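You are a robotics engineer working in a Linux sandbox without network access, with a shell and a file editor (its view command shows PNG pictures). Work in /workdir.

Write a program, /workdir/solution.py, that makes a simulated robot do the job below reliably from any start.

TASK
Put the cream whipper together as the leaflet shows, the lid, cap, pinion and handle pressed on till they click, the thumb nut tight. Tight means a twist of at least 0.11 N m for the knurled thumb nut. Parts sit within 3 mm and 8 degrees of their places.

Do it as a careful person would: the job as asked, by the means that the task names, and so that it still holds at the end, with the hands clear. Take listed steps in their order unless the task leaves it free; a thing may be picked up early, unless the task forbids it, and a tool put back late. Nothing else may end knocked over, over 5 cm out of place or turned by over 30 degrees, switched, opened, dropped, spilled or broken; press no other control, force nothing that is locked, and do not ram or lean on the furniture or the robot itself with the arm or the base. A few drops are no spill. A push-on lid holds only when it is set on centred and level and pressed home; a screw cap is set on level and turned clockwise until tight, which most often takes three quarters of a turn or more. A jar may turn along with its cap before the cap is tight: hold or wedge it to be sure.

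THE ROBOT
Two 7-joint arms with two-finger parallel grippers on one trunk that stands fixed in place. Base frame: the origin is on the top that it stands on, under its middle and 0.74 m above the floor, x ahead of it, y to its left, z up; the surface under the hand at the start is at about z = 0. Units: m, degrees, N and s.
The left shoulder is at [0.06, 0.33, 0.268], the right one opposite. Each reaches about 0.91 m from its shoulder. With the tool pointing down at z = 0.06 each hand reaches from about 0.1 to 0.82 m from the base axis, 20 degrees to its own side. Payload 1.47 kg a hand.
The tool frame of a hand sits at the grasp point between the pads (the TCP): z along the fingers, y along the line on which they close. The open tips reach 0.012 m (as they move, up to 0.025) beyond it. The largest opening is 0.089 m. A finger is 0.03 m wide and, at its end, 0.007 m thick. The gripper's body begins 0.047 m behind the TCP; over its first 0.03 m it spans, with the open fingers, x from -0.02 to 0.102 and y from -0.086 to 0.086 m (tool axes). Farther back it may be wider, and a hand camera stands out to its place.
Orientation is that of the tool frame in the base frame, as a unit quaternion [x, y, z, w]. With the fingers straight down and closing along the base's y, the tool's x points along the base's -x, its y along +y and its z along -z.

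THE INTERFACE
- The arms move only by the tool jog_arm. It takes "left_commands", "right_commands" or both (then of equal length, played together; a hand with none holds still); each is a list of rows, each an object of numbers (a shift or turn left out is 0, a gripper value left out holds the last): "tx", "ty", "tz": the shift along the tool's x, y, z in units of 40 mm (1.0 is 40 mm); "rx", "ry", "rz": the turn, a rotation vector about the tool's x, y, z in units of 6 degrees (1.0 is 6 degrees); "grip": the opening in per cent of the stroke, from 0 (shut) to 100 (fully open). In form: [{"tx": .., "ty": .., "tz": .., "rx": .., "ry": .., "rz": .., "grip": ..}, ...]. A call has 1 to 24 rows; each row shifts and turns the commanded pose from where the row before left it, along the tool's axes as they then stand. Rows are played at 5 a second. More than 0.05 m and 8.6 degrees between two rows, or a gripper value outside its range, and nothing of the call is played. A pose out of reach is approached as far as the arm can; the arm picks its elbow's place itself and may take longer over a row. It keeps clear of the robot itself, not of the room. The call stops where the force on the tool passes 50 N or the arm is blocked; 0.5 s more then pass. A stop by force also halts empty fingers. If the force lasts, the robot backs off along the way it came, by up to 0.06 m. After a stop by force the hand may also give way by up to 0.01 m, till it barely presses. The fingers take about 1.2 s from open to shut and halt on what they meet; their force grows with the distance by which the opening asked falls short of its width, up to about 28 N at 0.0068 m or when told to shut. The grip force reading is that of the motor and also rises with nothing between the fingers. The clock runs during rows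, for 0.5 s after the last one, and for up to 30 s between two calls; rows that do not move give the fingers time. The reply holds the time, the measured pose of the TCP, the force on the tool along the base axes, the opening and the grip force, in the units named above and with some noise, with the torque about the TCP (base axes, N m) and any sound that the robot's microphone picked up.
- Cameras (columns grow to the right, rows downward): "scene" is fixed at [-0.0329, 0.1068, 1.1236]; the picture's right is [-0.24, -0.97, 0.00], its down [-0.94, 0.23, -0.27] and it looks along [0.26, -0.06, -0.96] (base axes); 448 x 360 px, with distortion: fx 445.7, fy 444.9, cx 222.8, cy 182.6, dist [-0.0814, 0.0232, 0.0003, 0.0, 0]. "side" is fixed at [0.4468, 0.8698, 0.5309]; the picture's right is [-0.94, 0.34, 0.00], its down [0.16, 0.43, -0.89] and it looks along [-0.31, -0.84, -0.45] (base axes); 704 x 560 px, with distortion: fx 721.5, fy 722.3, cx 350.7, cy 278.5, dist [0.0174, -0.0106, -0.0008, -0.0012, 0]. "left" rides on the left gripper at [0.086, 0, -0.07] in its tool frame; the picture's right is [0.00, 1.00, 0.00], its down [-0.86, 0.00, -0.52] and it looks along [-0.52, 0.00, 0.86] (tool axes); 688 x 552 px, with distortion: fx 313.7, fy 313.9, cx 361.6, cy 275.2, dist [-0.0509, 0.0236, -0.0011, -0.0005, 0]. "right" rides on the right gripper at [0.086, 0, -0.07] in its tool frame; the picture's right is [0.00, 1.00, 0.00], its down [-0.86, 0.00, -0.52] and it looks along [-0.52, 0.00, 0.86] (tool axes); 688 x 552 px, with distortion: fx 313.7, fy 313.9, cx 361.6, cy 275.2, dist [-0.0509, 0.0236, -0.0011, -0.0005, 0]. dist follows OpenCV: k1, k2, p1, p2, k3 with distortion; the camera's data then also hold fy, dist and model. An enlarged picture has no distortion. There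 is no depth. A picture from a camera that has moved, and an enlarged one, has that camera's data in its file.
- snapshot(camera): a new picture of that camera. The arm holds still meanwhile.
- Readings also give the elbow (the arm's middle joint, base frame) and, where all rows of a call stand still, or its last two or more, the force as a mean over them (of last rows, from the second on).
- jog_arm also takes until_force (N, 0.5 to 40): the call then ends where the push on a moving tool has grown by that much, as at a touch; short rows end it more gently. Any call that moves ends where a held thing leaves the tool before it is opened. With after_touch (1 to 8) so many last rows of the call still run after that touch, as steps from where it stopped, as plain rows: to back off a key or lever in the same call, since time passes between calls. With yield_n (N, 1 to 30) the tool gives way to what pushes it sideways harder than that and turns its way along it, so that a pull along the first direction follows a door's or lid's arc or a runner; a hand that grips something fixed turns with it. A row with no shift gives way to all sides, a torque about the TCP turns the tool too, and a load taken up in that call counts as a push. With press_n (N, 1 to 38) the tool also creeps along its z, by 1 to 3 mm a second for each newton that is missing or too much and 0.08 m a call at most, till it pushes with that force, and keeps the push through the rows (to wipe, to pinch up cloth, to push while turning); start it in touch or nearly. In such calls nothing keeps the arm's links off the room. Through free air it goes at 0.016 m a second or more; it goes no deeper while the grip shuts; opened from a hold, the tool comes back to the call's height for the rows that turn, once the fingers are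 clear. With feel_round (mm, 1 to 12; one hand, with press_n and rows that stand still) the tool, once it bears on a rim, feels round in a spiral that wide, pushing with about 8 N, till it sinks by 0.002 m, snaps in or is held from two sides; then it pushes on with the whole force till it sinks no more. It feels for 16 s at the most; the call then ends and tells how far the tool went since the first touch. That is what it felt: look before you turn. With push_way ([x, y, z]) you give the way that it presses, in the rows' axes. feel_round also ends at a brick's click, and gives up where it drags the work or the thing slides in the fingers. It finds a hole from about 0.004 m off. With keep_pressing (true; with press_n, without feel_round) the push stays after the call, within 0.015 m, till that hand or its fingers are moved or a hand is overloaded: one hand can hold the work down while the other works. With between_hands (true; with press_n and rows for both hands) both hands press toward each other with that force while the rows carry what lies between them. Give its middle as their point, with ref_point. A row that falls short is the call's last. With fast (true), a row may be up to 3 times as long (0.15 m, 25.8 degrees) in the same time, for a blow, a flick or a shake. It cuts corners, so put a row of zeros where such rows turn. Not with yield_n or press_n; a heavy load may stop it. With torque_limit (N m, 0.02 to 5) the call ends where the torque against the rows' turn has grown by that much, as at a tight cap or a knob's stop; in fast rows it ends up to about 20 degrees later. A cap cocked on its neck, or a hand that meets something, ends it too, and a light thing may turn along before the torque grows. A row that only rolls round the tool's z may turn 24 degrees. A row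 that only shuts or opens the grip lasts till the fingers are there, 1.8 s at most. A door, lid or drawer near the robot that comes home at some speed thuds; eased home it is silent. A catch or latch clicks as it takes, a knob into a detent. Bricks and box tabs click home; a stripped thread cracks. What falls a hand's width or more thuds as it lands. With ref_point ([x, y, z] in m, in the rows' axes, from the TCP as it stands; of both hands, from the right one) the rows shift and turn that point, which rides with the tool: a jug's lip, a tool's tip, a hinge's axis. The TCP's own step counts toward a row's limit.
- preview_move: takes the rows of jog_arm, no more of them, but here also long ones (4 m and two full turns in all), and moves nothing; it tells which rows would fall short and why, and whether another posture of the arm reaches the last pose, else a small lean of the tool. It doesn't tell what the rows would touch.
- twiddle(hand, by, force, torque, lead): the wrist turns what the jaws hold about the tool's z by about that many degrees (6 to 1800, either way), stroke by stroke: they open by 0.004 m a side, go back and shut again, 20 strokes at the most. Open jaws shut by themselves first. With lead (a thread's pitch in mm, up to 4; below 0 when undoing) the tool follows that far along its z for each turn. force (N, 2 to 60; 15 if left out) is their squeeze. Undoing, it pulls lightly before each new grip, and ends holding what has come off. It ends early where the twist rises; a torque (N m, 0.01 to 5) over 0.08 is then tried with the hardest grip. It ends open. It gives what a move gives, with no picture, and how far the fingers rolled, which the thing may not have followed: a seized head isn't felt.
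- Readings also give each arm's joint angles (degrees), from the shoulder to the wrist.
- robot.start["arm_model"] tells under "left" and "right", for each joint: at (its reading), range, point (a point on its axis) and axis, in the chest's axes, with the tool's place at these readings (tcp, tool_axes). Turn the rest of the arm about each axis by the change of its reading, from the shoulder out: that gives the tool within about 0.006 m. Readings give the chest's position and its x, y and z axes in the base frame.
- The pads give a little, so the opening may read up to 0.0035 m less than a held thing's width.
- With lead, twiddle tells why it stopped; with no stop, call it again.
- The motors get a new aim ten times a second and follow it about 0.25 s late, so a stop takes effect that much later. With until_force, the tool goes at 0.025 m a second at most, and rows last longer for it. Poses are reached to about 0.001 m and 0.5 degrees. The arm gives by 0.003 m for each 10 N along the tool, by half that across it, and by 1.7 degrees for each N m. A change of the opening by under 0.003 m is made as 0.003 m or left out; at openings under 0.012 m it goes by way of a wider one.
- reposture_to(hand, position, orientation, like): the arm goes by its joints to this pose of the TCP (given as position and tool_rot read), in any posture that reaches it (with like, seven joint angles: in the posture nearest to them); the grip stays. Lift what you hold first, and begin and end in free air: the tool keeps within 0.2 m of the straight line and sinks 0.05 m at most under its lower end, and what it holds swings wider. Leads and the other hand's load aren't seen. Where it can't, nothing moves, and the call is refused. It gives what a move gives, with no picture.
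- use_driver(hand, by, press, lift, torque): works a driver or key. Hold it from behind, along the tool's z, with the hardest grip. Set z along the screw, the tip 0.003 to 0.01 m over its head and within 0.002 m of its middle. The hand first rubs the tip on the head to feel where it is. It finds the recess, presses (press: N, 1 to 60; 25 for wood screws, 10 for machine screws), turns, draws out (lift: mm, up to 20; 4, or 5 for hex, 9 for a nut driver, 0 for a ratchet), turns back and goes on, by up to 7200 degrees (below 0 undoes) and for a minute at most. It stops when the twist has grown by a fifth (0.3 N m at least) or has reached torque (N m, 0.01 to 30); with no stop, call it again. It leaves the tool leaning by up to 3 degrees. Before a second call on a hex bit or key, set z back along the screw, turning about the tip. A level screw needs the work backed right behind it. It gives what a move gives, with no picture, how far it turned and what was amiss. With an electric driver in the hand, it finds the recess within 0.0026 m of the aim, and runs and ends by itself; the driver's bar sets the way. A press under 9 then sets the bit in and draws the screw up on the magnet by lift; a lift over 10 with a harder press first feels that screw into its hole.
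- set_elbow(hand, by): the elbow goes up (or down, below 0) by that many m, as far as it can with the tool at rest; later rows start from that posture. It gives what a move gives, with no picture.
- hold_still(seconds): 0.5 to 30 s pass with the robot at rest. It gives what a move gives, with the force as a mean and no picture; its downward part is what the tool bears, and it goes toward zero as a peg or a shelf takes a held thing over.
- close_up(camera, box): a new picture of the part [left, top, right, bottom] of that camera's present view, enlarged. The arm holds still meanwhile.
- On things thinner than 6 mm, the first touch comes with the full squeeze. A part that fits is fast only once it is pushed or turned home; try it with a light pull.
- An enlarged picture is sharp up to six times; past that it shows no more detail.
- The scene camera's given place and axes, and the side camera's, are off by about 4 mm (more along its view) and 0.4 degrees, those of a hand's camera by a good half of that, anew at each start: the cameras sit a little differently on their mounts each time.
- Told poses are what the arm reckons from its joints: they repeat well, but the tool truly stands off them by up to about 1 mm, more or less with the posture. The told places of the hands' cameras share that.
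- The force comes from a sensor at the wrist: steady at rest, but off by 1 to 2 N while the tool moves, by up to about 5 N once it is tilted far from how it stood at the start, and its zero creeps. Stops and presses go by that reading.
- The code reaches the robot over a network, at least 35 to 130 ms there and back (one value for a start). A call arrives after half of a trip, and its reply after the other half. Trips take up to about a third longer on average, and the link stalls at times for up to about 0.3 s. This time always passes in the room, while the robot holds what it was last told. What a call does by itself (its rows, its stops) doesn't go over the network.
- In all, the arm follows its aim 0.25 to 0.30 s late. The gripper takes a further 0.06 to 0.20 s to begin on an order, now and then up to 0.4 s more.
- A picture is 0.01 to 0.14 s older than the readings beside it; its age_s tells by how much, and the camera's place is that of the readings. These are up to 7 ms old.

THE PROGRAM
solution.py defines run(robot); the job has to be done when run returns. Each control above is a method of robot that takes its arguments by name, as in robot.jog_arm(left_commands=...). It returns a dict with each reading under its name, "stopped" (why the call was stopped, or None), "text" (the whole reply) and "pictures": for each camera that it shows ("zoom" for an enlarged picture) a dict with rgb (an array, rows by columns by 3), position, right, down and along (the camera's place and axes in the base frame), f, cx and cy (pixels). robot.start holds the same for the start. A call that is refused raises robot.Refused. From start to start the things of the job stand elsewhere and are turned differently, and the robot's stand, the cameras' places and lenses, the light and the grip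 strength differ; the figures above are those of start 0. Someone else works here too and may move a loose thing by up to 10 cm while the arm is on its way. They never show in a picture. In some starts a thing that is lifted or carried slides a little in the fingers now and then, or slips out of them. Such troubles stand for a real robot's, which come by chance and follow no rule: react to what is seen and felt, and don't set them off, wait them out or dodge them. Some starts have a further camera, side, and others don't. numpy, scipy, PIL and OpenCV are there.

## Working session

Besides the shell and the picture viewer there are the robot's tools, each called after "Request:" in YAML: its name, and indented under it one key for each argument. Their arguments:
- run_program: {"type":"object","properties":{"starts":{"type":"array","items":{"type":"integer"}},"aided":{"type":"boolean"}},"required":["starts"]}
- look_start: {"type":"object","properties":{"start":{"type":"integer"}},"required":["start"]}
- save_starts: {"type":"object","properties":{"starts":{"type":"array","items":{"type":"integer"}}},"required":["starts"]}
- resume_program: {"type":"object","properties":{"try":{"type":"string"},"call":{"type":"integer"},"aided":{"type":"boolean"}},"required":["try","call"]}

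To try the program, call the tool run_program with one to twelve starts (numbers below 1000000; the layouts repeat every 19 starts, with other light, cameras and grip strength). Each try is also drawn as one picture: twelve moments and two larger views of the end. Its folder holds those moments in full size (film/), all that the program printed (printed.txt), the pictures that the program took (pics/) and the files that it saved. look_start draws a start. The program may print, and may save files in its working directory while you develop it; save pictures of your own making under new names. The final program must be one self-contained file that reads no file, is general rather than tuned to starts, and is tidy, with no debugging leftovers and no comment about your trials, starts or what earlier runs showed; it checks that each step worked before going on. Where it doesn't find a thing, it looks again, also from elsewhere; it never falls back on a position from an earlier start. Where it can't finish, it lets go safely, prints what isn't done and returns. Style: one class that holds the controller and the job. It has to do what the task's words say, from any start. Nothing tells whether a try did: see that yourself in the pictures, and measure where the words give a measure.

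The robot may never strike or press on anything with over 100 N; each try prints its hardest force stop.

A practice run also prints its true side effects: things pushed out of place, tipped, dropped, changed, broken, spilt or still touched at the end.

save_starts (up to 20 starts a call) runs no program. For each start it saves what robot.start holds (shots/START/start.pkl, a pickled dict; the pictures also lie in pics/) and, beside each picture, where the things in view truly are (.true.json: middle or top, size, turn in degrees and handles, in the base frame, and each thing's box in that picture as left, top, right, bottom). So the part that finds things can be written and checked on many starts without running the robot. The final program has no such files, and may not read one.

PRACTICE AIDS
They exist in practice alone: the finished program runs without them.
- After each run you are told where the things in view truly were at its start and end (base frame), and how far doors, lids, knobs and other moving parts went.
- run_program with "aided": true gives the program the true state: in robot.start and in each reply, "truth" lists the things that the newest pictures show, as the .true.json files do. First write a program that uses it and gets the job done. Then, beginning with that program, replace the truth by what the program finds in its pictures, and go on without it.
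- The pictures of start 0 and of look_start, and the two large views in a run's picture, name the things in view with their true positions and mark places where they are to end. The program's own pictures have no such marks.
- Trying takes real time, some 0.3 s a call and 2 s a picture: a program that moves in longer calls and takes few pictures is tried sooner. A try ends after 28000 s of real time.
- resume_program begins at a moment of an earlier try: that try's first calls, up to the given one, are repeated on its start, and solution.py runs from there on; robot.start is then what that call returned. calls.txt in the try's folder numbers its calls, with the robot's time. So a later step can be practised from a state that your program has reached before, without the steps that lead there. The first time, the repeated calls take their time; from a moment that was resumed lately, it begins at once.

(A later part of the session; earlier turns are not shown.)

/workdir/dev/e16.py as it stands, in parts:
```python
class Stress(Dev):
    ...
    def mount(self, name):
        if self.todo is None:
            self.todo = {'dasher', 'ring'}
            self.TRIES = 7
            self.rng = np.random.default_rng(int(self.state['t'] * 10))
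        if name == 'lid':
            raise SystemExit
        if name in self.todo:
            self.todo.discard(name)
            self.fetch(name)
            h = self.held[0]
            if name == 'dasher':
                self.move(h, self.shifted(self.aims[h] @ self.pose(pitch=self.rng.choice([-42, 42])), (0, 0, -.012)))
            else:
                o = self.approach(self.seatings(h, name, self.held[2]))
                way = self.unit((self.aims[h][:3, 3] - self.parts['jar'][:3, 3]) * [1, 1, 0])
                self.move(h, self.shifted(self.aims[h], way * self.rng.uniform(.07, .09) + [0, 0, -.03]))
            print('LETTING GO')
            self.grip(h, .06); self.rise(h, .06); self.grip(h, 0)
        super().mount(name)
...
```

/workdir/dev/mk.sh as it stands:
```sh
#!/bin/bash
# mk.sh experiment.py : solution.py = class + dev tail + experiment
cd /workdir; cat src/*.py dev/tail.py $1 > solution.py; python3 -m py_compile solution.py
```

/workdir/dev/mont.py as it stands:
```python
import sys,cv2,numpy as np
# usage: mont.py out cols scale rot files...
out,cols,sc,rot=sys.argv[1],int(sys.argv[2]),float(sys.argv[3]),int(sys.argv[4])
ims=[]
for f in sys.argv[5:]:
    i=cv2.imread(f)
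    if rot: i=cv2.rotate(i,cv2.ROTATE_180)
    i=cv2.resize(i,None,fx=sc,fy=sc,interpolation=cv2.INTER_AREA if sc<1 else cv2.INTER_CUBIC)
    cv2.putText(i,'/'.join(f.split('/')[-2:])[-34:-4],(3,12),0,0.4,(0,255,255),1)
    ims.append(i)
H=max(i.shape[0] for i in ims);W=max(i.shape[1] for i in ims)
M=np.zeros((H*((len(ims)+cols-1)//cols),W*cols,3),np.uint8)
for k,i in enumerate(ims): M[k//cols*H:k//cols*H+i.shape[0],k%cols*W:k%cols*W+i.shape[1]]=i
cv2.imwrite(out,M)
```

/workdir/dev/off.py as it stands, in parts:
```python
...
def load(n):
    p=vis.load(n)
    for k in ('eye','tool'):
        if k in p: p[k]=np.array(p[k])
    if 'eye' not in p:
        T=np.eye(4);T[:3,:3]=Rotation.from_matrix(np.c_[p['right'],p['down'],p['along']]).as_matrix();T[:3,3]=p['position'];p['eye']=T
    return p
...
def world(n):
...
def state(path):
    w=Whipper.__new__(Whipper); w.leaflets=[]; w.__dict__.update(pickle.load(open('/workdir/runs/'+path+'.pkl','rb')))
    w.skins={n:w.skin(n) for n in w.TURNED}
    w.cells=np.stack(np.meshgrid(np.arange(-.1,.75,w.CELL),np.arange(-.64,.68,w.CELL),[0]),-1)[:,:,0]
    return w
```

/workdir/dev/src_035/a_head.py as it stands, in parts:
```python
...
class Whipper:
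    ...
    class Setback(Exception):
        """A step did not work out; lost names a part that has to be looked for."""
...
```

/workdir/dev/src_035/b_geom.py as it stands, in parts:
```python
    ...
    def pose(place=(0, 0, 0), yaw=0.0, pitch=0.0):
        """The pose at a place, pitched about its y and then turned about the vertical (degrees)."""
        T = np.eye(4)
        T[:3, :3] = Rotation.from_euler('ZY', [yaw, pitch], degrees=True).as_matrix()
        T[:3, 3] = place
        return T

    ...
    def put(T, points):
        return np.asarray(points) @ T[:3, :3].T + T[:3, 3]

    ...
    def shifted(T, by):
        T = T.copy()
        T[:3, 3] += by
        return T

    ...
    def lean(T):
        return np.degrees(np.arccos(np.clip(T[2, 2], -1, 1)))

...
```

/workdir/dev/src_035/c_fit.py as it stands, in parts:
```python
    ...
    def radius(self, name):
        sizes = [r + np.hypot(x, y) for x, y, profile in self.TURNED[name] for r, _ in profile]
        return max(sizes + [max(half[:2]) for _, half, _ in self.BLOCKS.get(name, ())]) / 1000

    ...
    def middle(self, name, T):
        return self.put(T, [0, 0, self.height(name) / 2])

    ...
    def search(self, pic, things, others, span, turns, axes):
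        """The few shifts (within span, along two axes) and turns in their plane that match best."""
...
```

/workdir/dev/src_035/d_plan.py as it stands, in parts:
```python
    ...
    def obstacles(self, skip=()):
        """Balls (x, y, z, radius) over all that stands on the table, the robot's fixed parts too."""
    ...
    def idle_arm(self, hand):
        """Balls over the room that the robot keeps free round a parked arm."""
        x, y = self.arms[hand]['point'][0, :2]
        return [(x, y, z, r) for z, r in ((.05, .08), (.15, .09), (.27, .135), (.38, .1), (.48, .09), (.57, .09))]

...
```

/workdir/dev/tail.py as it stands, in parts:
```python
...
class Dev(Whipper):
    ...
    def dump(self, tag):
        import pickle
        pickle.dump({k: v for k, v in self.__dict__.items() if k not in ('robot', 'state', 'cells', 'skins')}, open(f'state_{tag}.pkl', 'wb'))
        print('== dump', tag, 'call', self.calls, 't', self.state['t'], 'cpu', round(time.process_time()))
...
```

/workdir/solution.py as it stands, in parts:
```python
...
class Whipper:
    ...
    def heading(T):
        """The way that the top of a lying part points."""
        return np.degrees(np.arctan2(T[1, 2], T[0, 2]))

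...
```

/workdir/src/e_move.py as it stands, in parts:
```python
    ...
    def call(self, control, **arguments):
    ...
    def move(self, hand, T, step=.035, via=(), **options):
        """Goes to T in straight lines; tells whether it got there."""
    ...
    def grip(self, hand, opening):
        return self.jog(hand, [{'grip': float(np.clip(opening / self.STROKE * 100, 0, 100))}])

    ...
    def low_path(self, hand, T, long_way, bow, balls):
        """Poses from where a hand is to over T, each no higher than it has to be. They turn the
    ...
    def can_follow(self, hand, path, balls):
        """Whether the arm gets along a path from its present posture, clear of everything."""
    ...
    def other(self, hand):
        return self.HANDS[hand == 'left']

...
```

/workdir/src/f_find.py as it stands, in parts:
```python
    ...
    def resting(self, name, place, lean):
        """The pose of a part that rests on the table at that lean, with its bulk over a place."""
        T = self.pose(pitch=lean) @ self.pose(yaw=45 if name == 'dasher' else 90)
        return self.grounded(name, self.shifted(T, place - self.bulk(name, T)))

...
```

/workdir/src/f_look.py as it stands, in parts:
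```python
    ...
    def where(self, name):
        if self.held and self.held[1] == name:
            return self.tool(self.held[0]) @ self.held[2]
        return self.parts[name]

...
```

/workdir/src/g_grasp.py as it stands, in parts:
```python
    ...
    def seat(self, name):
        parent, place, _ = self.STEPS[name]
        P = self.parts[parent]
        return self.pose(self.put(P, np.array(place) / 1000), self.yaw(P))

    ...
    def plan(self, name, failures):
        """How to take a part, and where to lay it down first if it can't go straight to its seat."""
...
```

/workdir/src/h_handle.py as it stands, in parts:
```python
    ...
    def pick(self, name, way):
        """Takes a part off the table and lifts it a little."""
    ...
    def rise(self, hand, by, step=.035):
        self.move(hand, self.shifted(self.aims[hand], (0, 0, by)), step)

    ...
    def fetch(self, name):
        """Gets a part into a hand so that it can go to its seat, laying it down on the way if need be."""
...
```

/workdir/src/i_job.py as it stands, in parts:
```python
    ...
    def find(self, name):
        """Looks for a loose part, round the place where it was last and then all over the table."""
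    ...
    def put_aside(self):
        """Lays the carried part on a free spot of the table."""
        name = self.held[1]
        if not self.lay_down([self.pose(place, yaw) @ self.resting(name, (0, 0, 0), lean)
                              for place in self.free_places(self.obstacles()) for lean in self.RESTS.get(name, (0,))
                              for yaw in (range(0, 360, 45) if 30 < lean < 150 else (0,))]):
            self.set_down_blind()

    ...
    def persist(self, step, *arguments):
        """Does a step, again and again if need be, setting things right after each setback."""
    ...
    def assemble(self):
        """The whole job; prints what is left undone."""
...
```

```bash
cd /workdir; . dev/env; cp solution.py dev/final_037.py; cp -r src dev/src_037; ls runs/038_start215/pics | grep -v json | tr '\n' ' ' | sed 's/.png//g; s/_zoom/z/g; s/_left/L/g; s/_right/R/g; s/_scene/S/g' | cut -c1-1500
```

```text
000L 000R 000S 000_side 006L 007z 009z 010z 011z 012z 013z 015z 016z 017z 018z 019z 021z 022z 027L 028z 029z 030z 032z 033z 034z 035z 036z 042L 043z 044z 053R 054z 055z 056z 062z 067z 071z 076z 082z 088z 1005z 100z 1011z 1015z 1016z 1018z 1019z 1037z 1038z 105z 109z 114z 120z 126z 127S 134z 141z 152L 153z 154S 158L 159z 160z 162S 179L 180z 181z 183z 184S 201L 202z 203S 220L 221z 222S 226L 227z 228S 232L 233z 234z 235S 239L 240z 241S 245L 246z 247S 263L 264z 265z 267S 271L 272z 273z 274S 278L 279z 280z 281S 285L 286z 287z 288S 298z 307R 308z 309z 310z 311S 330R 331z 332z 333z 334S 344z 350z 355z 369z 376z 380z 381z 383z 384z 390z 391z 392S 401z 407z 411z 412z 415z 416z 422z 423z 424S 430z 436z 439z 440z 442z 443z 463z 464z 465S 471z 477z 481z 482z 484z 485z 507z 508z 509S 515z 521z 525z 542z 548z 558R 559z 560S 565z 571z 574z 585z 592z 595z 606z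 612z 623R 624z 625z 626S 631z 637z 640z 651z 657z 661z 662z 664z 665z 683z 684z 685S 691z 697z 701z 702z 704z 705z 713z 714z 715S 721z 727z 731z 732z 734z 742z 743z 754z 766z 767S 778z 784z 794L 795z 796S 801z 804S 809z 815z 818z 834z 840z 843z 857z 863z 874R 875z 876S 881z 895R 896z 897S 902z 908z 912z 923z 929z 932z 933z 935z 936z 942z 945z 948z 952z 957z 958z 959S 968z 974z 989z 
```

```bash
cd /workdir; . dev/env; cd runs/038_start215/pics; python3 ../../../dev/mont.py /tmp/m.png 4 .45 0 {141_zoom,152_left,153_zoom,158_left,179_left,201_left,220_left,226_left,263_left,285_left,307_right,330_right}.png
```

```text
(no output)
```

View /tmp/m.png

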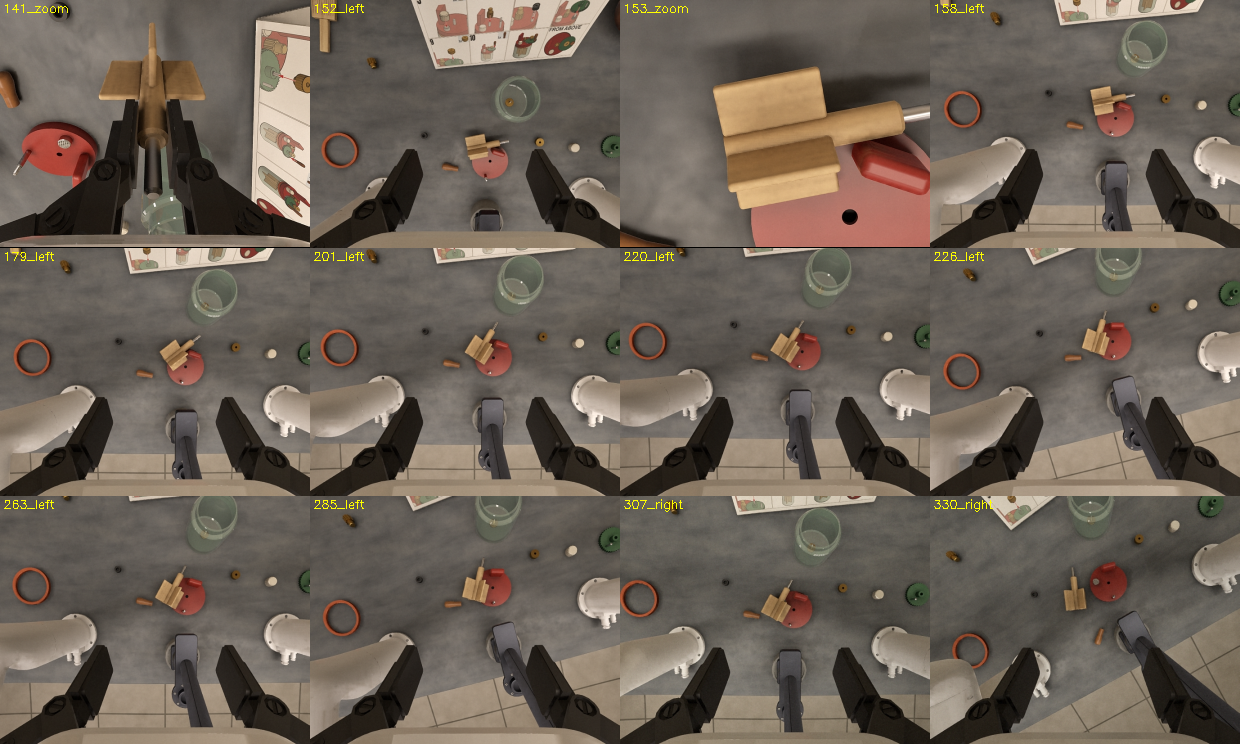

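```bash
cd /workdir; . dev/env; cat > /tmp/slips.py <<'EOF'
import glob, re, pickle, numpy as np
for d in sorted(glob.glob('/workdir/runs/0[23]*')):
    try: L = open(d + '/log.txt').read().split('\n'); st = pickle.load(open(d + '/state_end.pkl', 'rb'))
    except Exception: continue
    if any('LETTING' in l for l in L) or 'jar' not in st['parts']: continue
    jar = st['parts']['jar'][:2, 3] * 1000
    out = []
    for i, l in enumerate(L):
        m = re.search(r'SLIP \d+ \w+ ([\d.]+) at \[(.*?)\]', l)
        if m:
            p = np.array(m[2].split(), float)
            n = re.search(r'the (\w+) has slipped', ' '.join(L[i:i + 3]))
            out.append(f'{n[1][:3] if n else "?"}:{np.hypot(*(p[:2] - jar)):.0f}/{p[2]:.0f}')
    if out: print(d.split('/')[-1].replace('_start', '.'), *out, end=' | ')
EOF
python3 /tmp/slips.py
```

```text
029.39 pin:124/120 whe:226/76 | 029.45 nut:271/74 nut:269/74 | 029.46 whe:370/74 | 030.57 rin:205/70 | 030.61 rin:178/68 lid:270/92 pin:201/81 pin:221/69 han:246/66 | 030.72 das:329/150 | 031.77 han:243/92 | 031.78 rin:479/69 han:235/93 | 031.79 pin:201/69 | 031.83 rin:339/66 whe:370/74 | 031.84 rin:170/74 | 031.87 han:242/61 han:248/94 han:198/94 | 031.92 rin:82/189 | 
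```

Request:
save_starts:
  starts: [215]

```text
shots/215: start.pkl, pics/000_scene.true.json, pics/000_right.true.json, pics/000_left.true.json, pics/000_side.true.json
```

```bash
cd /workdir; cat > dev/e18.py <<'EOF'
class Stop(Dev):
    def recover(self, setback):
        super().recover(setback)
        self.dump('lost')
        print([t for t in self.call('snapshot', camera=self.active)['truth'] if 'dasher' in t['name'] or 'lid' in t['name']])
        print(self.parts['dasher'], self.middle('dasher', self.parts['dasher']), self.lean(self.parts['dasher']))
        raise SystemExit
    def mount(self, name):
        if name == 'ring': raise SystemExit
        super().mount(name)
def run(robot):
    try:
        Stop(robot).assemble()
    except SystemExit:
        pass
EOF
dev/mk.sh dev/e18.py
```

```text
(no output)
```

Request:
run_program:
  starts: [215]
  aided: true

```text
start 215: the program ran to its end; ended at 170 s after 132 calls; force stops 0; side effects: none; picture: runs/040_start215/film.png
truly, at the start (base frame, m): whipper jar middle [0.363, -0.069, 0.055], turned -165.0 degrees; wooden dasher middle [0.35, 0.146, 0.062], turned -98.0 degrees; rubber sealing ring middle [0.209, 0.47, 0.004], turned -44.0 degrees; black spacer middle [0.259, 0.196, 0.005], turned 165.0 degrees; crank wheel middle [0.223, -0.409, 0.012], turned 125.0 degrees; whipper lid middle [0.181, -0.011, 0.028], turned 162.0 degrees; strainer cap middle [0.222, -0.279, 0.009], turned -55.0 degrees; brass pinion middle [0.481, 0.351, 0.01], turned -159.0 degrees; knurled thumb nut middle [0.241, -0.164, 0.008], turned 168.0 degrees; crank handle middle [0.159, 0.114, 0.009], turned -168.0 degrees; whipper leaflet middle [0.58, -0.042, 0.133], turned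 -84.0 degrees
truly, at the end (base frame, m): whipper jar middle [0.363, -0.069, 0.055], turned -165.0 degrees; wooden dasher middle [0.353, 0.111, 0.062], turned -105.0 degrees; rubber sealing ring middle [0.209, 0.47, 0.004], turned -44.0 degrees; black spacer middle [0.259, 0.196, 0.005], turned 165.0 degrees; crank wheel middle [0.223, -0.409, 0.012], turned 125.0 degrees; whipper lid middle [0.181, -0.011, 0.028], turned 162.0 degrees; strainer cap middle [0.222, -0.279, 0.009], turned -55.0 degrees; brass pinion middle [0.481, 0.351, 0.01], turned -159.0 degrees; knurled thumb nut middle [0.241, -0.164, 0.008], turned 168.0 degrees; crank handle middle [0.159, 0.114, 0.009], turned -168.0 degrees
```

```bash
cd /workdir; tail -22 runs/039_start215/log.txt | cut -c1-700; cat dev/off.py
```

```text
# offline access to the class
import sys,glob,json,pickle,numpy as np,cv2
sys.path.insert(0,'/workdir/dev')
import vis
from scipy.spatial.transform import Rotation
np.set_printoptions(precision=2,suppress=True,linewidth=200)
ns={}
src=''.join(open(f).read() for f in sorted(glob.glob('/workdir/src/*.py')))
open('/tmp/whip.py','w').write(src)
exec(compile(src,'/tmp/whip.py','exec'),ns)
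Whipper=ns['Whipper']
W=Whipper.__new__(Whipper)
def load(n):
    p=vis.load(n)
    for k in ('eye','tool'):
        if k in p: p[k]=np.array(p[k])
    if 'eye' not in p:
        T=np.eye(4);T[:3,:3]=Rotation.from_matrix(np.c_[p['right'],p['down'],p['along']]).as_matrix();T[:3,3]=p['position'];p['eye']=T
    return p
def overlay(pic,things,others=(),scale=1,crop=False,text=''):
    im=cv2.resize(pic['rgb'][...,::-1].copy(),None,fx=scale,fy=scale,interpolation=cv2.INTER_CUBIC)
    P,t=W.outline(pic,things,others)
    if len(P):
        q,n=W.in_picture(pic,P,t); o,c=W.edge_offsets(pic,q,n,3)
        for a,oo,cc in zip(q,o,c):
            col=(0,255,0) if cc>.5 and abs(oo)<2 else (255,0,255)
            cv2.circle(im,tuple(np.round(((a+.5)*scale-.5)*16).astype(int)),14,col,-1,cv2.LINE_AA,4)
        if crop:
            a=np.maximum((q.min(0)-20)*scale,0).astype(int);b=((q.max(0)+20)*scale).astype(int); im=im[a[1]:b[1],a[0]:b[0]].copy()
    im=cv2.rotate(im,cv2.ROTATE_180)
    cv2.putText(im,text,(3,14),0,.45,(0,255,255),1)
    return im
def truth(s):
    T={}
    for f in glob.glob(f'/workdir/shots/{s%19}/pics/*.true.json'):
        for t in json.load(open(f))['things']: T[t['name'].split()[-1]]=t
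    return T
class Fake:
    Refused=Exception
    def __init__(s,n): s.start=pickle.load(open(f'/workdir/shots/{n}/start.pkl','rb'))
def world(n):
    w=Whipper(Fake(n))
    for k,t in truth(n).items():
        if k in w.TURNED and k not in ('bowl',):
            w.parts[k]=w.pose([*t['centre'][:2],0],t['yaw'])
            if t['tilt']>20: w.parts[k]=w.pose(t['centre'],t['yaw'],t['tilt'])@w.pose([0,0,-w.height(k)/2])
        elif k=='leaflet':
            w.leaflets=[w.pose([*t['centre'][:2],0],t['yaw']+90)]
    return w
def state(path):
    w=Whipper.__new__(Whipper); w.leaflets=[]; w.__dict__.update(pickle.load(open('/workdir/runs/'+path+'.pkl','rb')))
    w.skins={n:w.skin(n) for n in w.TURNED}
    w.cells=np.stack(np.meshgrid(np.arange(-.1,.75,w.CELL),np.arange(-.64,.68,w.CELL),[0]),-1)[:,:,0]
    return wtail: cannot open 'runs/039_start215/log.txt' for reading: No such file or directory
```

```bash
cd /workdir; cat > dev/e19.py <<'EOF'
# practice only: I let go of parts over their neighbours, and see whether they are got back
class Stress(Dev):
    ORDER = None
    def get(self, name):
        if not self.held:
            if name not in self.parts: self.find(name)
            self.fetch(name)
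    def take(self, name):
        if self.held: return
        if name not in self.parts: self.find(name)
        way, P = self.plan(name, self.failures)
        if not way: return self.fetch(name)
        self.pick(name, way)
    def recover(self, setback):
        self.n += 1
        super().recover(setback)
        self.dump(f'c{self.cycle}_{self.n}')
    def true(self, name):
        t = [t for t in self.call('snapshot', camera='scene')['truth'] if t['name'].split()[-1] == name]
        t = t or [t for t in self.call('snapshot', camera=self.active)['truth'] if t['name'].split()[-1] == name]
        return t and (np.array(t[0]['centre']) * 1000, t[0]['tilt'])
    def assemble(self):
        self.cycle = self.n = 0
        self.persist(self.survey)
        for hand in (self.active, self.other(self.active)):
            self.persist(self.calibrate, hand)
        rng = np.random.default_rng(int(self.parts['jar'][0, 3] * 1e6))
        steps = list(self.STEPS)
        self.TRIES = 9
        for name in self.ORDER or ['dasher', 'ring', 'pinion', 'cap', 'dasher', 'spacer', 'ring', 'wheel', 'lid']:
            self.cycle += 1; self.n = 0
            self.failures, self.misses, self.cramped = [], 0, 0
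            tag = 'before'
            try:
                self.persist(self.take, name)
                hand = self.held[0]
                later = [n for n in steps[steps.index(name) + 1:] if n in self.parts] + ['jar']
                weights = np.array([{'lid': 5, 'wheel': 2.5, 'jar': .7}.get(n, 1) for n in later])
                for _ in range(12):
                    target = rng.choice(later, p=weights / weights.sum())
                    a = rng.uniform(0, 6.28)
                    r = rng.uniform(.065, .08) + self.radius(name) / 2 if target == 'jar' else (self.radius(target) + self.radius(name) * .7) * rng.uniform(0, 1) ** .5
                    shift = (self.parts[target][:3, 3] + [r * np.cos(a), r * np.sin(a), 0] - self.middle(name, self.where(name))) * [1, 1, 0]
                    balls = np.vstack([self.obstacles(), self.idle_arm(self.other(hand))])
                    path = self.low_path(hand, self.shifted(self.aims[hand], shift), False, 0, balls)
                    if max(P[2, 3] for P in path) < .4 and self.can_follow(hand, path, balls): break
                else:
                    print('CYCLE', self.cycle, name, 'no target'); self.put_aside(); continue
                self.move(hand, path[-1], .02, path[:-1])
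                self.parts[name], self.held = self.where(name), None
                self.grip(hand, self.STROKE)
                self.rise(hand, .1)
                tag = f'on {target} truly {self.true(name)}'
                print('LETTING GO', name, tag)
                self.n = 0
                first = [True]
                def get():
                    if first: 
                        first.pop(); raise self.Setback(f'the {name} was let go', name)
                    self.get(name)
                self.persist(get)
                print('CYCLE', self.cycle, name, tag, 'OK after', self.n, 'call', self.calls)
            except (self.Setback, self.robot.Refused) as e:
                print('CYCLE', self.cycle, name, tag, 'FAILED', e, 'call', self.calls)
            with contextlib.suppress(self.Setback, self.robot.Refused):
                if self.held: self.put_aside()
def run(robot):
    w = Stress(robot)
    w.assemble()
    w.dump('end')
EOF
dev/mk.sh dev/e19.py
```

```text
(no output)
```

Request:
run_program:
  starts: [215,214]
  aided: true

```text
start 215: the program ran to its end; ended at 2116 s after 1198 calls; force stops 0; side effects: none; picture: runs/041_start215/film.png
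truly, at the start (base frame, m): whipper jar middle [0.363, -0.069, 0.055], turned -165.0 degrees; wooden dasher middle [0.35, 0.146, 0.062], turned -98.0 degrees; rubber sealing ring middle [0.209, 0.47, 0.004], turned -44.0 degrees; black spacer middle [0.259, 0.196, 0.005], turned 165.0 degrees; crank wheel middle [0.223, -0.409, 0.012], turned 125.0 degrees; whipper lid middle [0.181, -0.011, 0.028], turned 162.0 degrees; strainer cap middle [0.222, -0.279, 0.009], turned -55.0 degrees; brass pinion middle [0.481, 0.351, 0.01], turned -159.0 degrees; knurled thumb nut middle [0.241, -0.164, 0.008], turned 168.0 degrees; crank handle middle [0.159, 0.114, 0.009], turned -168.0 degrees; whipper leaflet middle [0.58, -0.042, 0.133], turned -84.0 degrees
truly, at the end (base frame, m): whipper jar middle [0.363, -0.069, 0.055], turned -165.0 degrees; wooden dasher middle [0.26, 0.221, 0.062], turned -66.0 degrees; rubber sealing ring middle [0.339, -0.281, 0.004], turned -122.0 degrees; black spacer middle [0.24, 0.101, 0.005], turned -141.0 degrees; crank wheel middle [0.276, -0.156, 0.02], turned 141.0 degrees; whipper lid middle [0.269, -0.201, 0.03], turned 146.0 degrees; strainer cap middle [0.46, 0.398, 0.009], turned -20.0 degrees; brass pinion middle [0.32, 0.1, 0.014], turned -65.0 degrees; knurled thumb nut middle [0.238, -0.16, 0.009], turned 143.0 degrees; crank handle middle [0.159, 0.114, 0.009], turned -168.0 degrees; whipper leaflet middle [0.58, -0.042, 0.133], turned -84.0 degrees

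start 214: the program ran to its end; ended at 3223 s after 1754 calls; force stops 0; side effects: none; picture: runs/041_start214/film.png
truly, at the start (base frame, m): whipper jar middle [0.408, 0.106, 0.055], turned 89.0 degrees; wooden dasher middle [0.388, 0.244, 0.062], turned 53.0 degrees; rubber sealing ring middle [0.375, 0.424, 0.004], turned 66.0 degrees; black spacer middle [0.408, -0.014, 0.005], turned 130.0 degrees; crank wheel middle [0.182, -0.241, 0.012], turned 130.0 degrees; whipper lid middle [0.401, -0.248, 0.028], turned -133.0 degrees; strainer cap middle [0.388, -0.418, 0.009], turned -97.0 degrees; brass pinion middle [0.185, 0.062, 0.01], turned -144.0 degrees; knurled thumb nut middle [0.345, 0.0, 0.008], turned -128.0 degrees; crank handle middle [0.271, 0.083, 0.009], turned -29.0 degrees; whipper leaflet middle [0.663, 0.041, 0.133], turned -105.0 degrees
truly, at the end (base frame, m): whipper jar middle [0.408, 0.106, 0.055], turned 89.0 degrees; wooden dasher middle [0.221, -0.08, 0.062], turned -135.0 degrees; rubber sealing ring middle [0.271, 0.317, 0.004], turned 156.0 degrees; black spacer middle [0.399, -0.1, 0.005], turned 165.0 degrees; crank wheel middle [0.01, 0.138, 0.007], turned -74.0 degrees; whipper lid middle [0.26, 0.208, 0.025], turned -131.0 degrees; strainer cap middle [0.181, 0.078, 0.009], turned -175.0 degrees; brass pinion middle [0.461, 0.339, 0.014], turned 156.0 degrees; knurled thumb nut middle [0.345, 0.0, 0.008], turned -128.0 degrees; crank handle middle [0.073, -0.002, 0.009], turned 3.0 degrees; whipper leaflet middle [0.664, 0.043, 0.133], turned -105.0 degrees
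```

```bash
cd /workdir; cat > dev/cy.sh <<'EOF'
#!/bin/bash
for d in /workdir/runs/$1*; do echo "${d##*/}"; grep -E "^(Setback|CYCLE|Traceback)" $d/log.txt | grep -v "was let go" | sed -E 's/Setback: (the )?/!/; s/array//; s/ +/ /g; s/there is no room to take the/cramped/; s/is not where it was/gone/; s/has slipped out of the fingers/slip/' | uniq -c | sed -E 's/^ *1 //; s/^ *([0-9]+) /\1x/' | awk '/^CYCLE/ {print $0 " :: " s; s=""; next} {s = s " " $0}' | cut -c7-330; done
EOF
chmod +x dev/cy.sh; dev/cy.sh $(ls runs | tail -1 | cut -c1-3)
```

```text
041_start214
1 dasher on lid truly (([ 293., -315., 29.]), 90) OK after 2 call 184 ::  !right hand does not get to the dasher.
2 ring on jar truly (([349., 158., 53.]), 64) FAILED cramped ring call 280 ::  !ring gone. 5x!cramped ring. !ring gone. !cramped ring.
3 pinion on nut truly (([283., -30., 14.]), 180) OK after 1 call 367 :: 
4 cap on handle truly (([264., -5., 9.]), 180) OK after 1 call 471 :: 
5 dasher on jar truly (([506., 62., 62.]), 0) OK after 1 call 516 :: 
6 spacer on handle truly (([282., -32., 10.]), 90) OK after 3 call 596 ::  2x!cramped spacer.
7 ring on handle truly (([331., 20., 4.]), 0) OK after 1 call 678 ::  5x!cramped ring.
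8 wheel on handle truly (([ 10., 138., 7.]), 169) FAILED the wheel is not found call 1200 ::  8x!wheel is not found.
9 lid on jar truly (([260., 208., 25.]), 139) FAILED the lid is not found call 1754 ::  8x!lid is not found.
041_start215
1 dasher on lid truly (([182., -2., 76.]), 0) OK after 3 call 177 ::  2x!dasher gone.
2 ring on pinion truly (([497., 327., 4.]), 0) OK after 1 call 224 :: 
3 pinion on spacer truly (([345., 169., 10.]), 90) OK after 1 call 324 :: 
4 cap on nut truly (([ 209., -219., 9.]), 180) OK after 1 call 432 :: 
5 dasher on lid truly (([ 184., -149., 29.]), 90) OK after 1 call 528 :: 
6 spacer on handle truly (([142., 42., 10.]), 90) OK after 7 call 707 ::  6x!cramped spacer.
7 ring on nut truly (([ 232., -134., 4.]), 0) OK after 1 call 756 :: 
8 wheel on nut truly (([ 278., -158., 20.]), 15) FAILED the wheel gone call 904 ::  8x!wheel gone.
9 lid on wheel truly (([ 269., -201., 30.]), 165) FAILED the lid gone call 1198 ::  8x!lid gone.
```

```bash
cd /workdir; cp dev/final_037.py solution.py; md5sum solution.py; . dev/env; cat > /tmp/cs.py <<'EOF'
from off import *
for run, c, name, ns in (('041_start215', 6, 'spacer', range(1, 8)), ('041_start214', 6, 'spacer', range(1, 4)), ('041_start214', 2, 'ring', range(1, 9)), ('041_start214', 7, 'ring', range(1, 3))):
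    print(run, c, name)
    for n in ns:
        try: w = state(f'{run}/state_c{c}_{n}')
        except Exception: continue
        if name not in w.parts: continue
        T = w.parts[name]; m = w.middle(name, T)
        near = {k: (w.middle(k, P)[:2] * 1000).round().tolist() for k, P in w.parts.items() if k != name and np.linalg.norm(w.middle(k, P)[:2] - m[:2]) < .05 + w.radius(k) + w.radius(name)}
        print(' ', n, (m * 1000).round(), 'lean', round(w.lean(T)), 'head', round(w.heading(T)), near)
EOF
python3 /tmp/cs.py; grep -n "LETTING\|CYCLE" runs/041_start215/log.txt | cut -c1-90 | sed -n 11,12p
```

```text
6f8fc969f58a847d7e48473ccfa006d1  solution.py
041_start215 6 spacer
  1 [142.  40.   9.] lean 90 head 148 {'lid': [182.0, -13.0]}
  2 [142.  40.   9.] lean 90 head -32 {'lid': [182.0, -13.0]}
  3 [169.  46.   9.] lean 90 head 115 {'lid': [182.0, -13.0], 'handle': [159.0, 110.0]}
  4 [222.  52.   9.] lean 90 head 94 {'lid': [182.0, -13.0]}
  5 [293.  26.   9.] lean 90 head 70 {}
  6 [315.  18.   9.] lean 90 head 44 {'jar': [363.0, -73.0]}
  7 [341.  23.   5.] lean 0 head -149 {'jar': [363.0, -73.0]}
041_start214 6 spacer
  1 [282. -32.   9.] lean 90 head -29 {'nut': [345.0, -3.0], 'dasher': [220.0, -80.0]}
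  2 [282. -32.   9.] lean 90 head 151 {'nut': [345.0, -3.0], 'dasher': [220.0, -80.0]}
  3 [293. -64.   5.] lean 0 head 108 {'dasher': [220.0, -80.0]}
041_start214 2 ring
  1 [353. 150.  39.] lean 40 head -3 {'jar': [408.0, 103.0], 'handle': [272.0, 82.0]}
  2 [353. 153.  48.] lean 54 head -48 {'jar': [408.0, 103.0], 'handle': [272.0, 82.0]}
  3 [353. 153.  48.] lean 54 head -47 {'jar': [408.0, 103.0], 'handle': [272.0, 82.0]}
  4 [353. 153.  48.] lean 54 head -47 {'jar': [408.0, 103.0], 'handle': [272.0, 82.0]}
  5 [353. 153.  48.] lean 54 head -47 {'jar': [408.0, 103.0], 'handle': [272.0, 82.0]}
  6 [353. 153.  48.] lean 54 head -47 {'jar': [408.0, 103.0], 'handle': [272.0, 82.0]}
  7 [353. 150.  40.] lean 41 head -4 {'jar': [408.0, 103.0], 'handle': [272.0, 82.0]}
  8 [354. 153.  48.] lean 54 head -48 {'jar': [408.0, 103.0], 'handle': [272.0, 82.0]}
041_start214 7 ring
  1 [331.  20.   3.] lean 0 head 110 {'jar': [408.0, 103.0], 'nut': [345.0, -3.0], 'handle': [301.0, 119.0]}
  2 [353. 153.  48.] lean 54 head -47 {'jar': [408.0, 103.0], 'handle': [301.0, 119.0]}
343:LETTING GO spacer on handle truly (array([142.,  42.,  10.]), 90)
564:CYCLE 6 spacer on handle truly (array([142.,  42.,  10.]), 90) OK after 7 call 707
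```

```bash
cd /workdir; . dev/env; cat dev/t_rest.py; cat > dev/t_rest2.py <<'EOF'
from off import *
import time
w = world(3); w.built = ['jar']
keep = dict(w.parts)
for name in sys.argv[1:] or ('spacer', 'nut', 'cap', 'pinion', 'handle', 'dasher'):
    for lean in w.RESTS[name]:
        out = []
        for place in ((.3, .2), (.42, -.25), (.2, -.12)):
            for yaw in (0, 90, 180, 270) if 30 < lean < 150 else (0,):
                w.parts = {k: v for k, v in keep.items() if k == 'jar'}
                jar = w.parts['jar']
                if name != 'dasher':
                    w.parts['lid'] = w.pose(w.put(jar, [0, 0, .1024]), 0); w.parts['wheel'] = w.seat('wheel')
                    if name != 'handle': del w.parts['wheel']
                w.parts[name] = w.pose((*place, 0), yaw) @ w.resting(name, (0, 0, 0), lean)
                way, P = w.plan(name, [])
                out.append('-' if not way else 'D' if P is None else 'U' if w.lean(P) < 30 else 's')
        print(name, lean, ''.join(out), flush=True)
EOF
time python3 dev/t_rest2.py
```

```text
# fit_resting on saved measure / whipper pictures, with a disturbed prior
from off import *
import time,re,collections
from multiprocessing import Pool
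w=state('024_start39/state_dasher')
def shrink(p,T,name):
    d=w.project(p,w.middle(name,T))[1]; k=w.DETAIL/(p['f']/d)
    if k<.95:
        p=dict(p,rgb=cv2.resize(p['rgb'],None,fx=k,fy=k,interpolation=cv2.INTER_AREA),f=p['f']*k,cx=(p['cx']+.5)*k-.5,cy=(p['cy']+.5)*k-.5)
        if 'fy' in p: p['fy']*=k
    return p
def one(f):
    p=load(f); th=[(n,np.array(T)) for n,T in p['things']]; name,T=th[0]; p=shrink(p,T,name)
    w.parts={n:np.array(P) for n,P in p['others']}; w.held=None
    ref,s0=w.fit_resting(p,th,.008,.5); out=[]
    rng=np.random.default_rng(len(f)+int(re.search(r'k(\d+)',f)[1]))
    for big in (0,1):
        d=rng.uniform(-1,1,3)*[1,1,0]*(.004,.016)[big]; a=rng.uniform(-1,1)*(3,25)[big]
        c=w.middle(name,T); M=w.pose(c+d,a)@w.pose(-c); t0=time.time()
        P,s=w.fit_resting(p,[(n,M@Q) for n,Q in th],.008,.5)
        per=360 if 30<w.lean(T)<150 else w.PERIODS.get(name,0)
        out.append((s,np.linalg.norm(P[:3,3]-ref[:3,3])*1e3,abs((w.yaw(P)-w.yaw(ref)+per/2)%per-per/2) if per else 0,time.time()-t0))
    return f.split('_',2)[2][:-4],f,p['share'],s0,np.linalg.norm(ref[:3,3]-T[:3,3])*1e3,out
fs=[]
for d in sorted(glob.glob(sys.argv[1])):
    per=collections.Counter()
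    for f in sorted(glob.glob(d+'/k*_measure_*.png')+glob.glob(d+'/k*_whipper_*.png')):
        n=f.split('_',2)[2]; per[n]+=1
        if per[n]<=(5 if 'whip' in n else 2) and json.load(open(f[:-3]+'json'))['share']>.4: fs.append(f)
cv2.setNumThreads(1)
R=Pool(2).map(one,fs,1)
for n in sorted({x[0] for x in R}):
    r=[x for x in R if x[0]==n]
    print(n,len(r),'share',np.sort([x[3] for x in r])[[0,len(r)//4,len(r)//2,-1]],'small err',np.sort([x[5][0][1] for x in r])[[len(r)//2,-1]],'big err',np.sort([x[5][1][1] for x in r])[[len(r)//2,-1]],'t',np.mean([x[5][0][3] for x in r]).round(1))
    for x in r:
        for i,o in enumerate(x[5]):
            if o[1]>1.2 or o[2]>2: print('    ',x[1][9:26],i,'ref %.2f moved %.1f'%(x[3],x[4]),np.array(o[:3]))
spacer 0 DDD
spacer 90 ------------
nut 0 DDD
nut 90 UUssUUUUUsUs
nut 180 sss
cap 0 DDD
cap 90 UUsUUUUUUsUs
cap 180 sss
pinion 90 UUsUUUUUUsUs
pinion 0 DDD
pinion 180 sss
handle 86 UUssUUUUUsUs
handle 0 DDD
dasher 0 DDD
dasher 90 UUssUUUUUsUs
real	7m53.593s
user	7m49.852s
sys	0m1.886s
```

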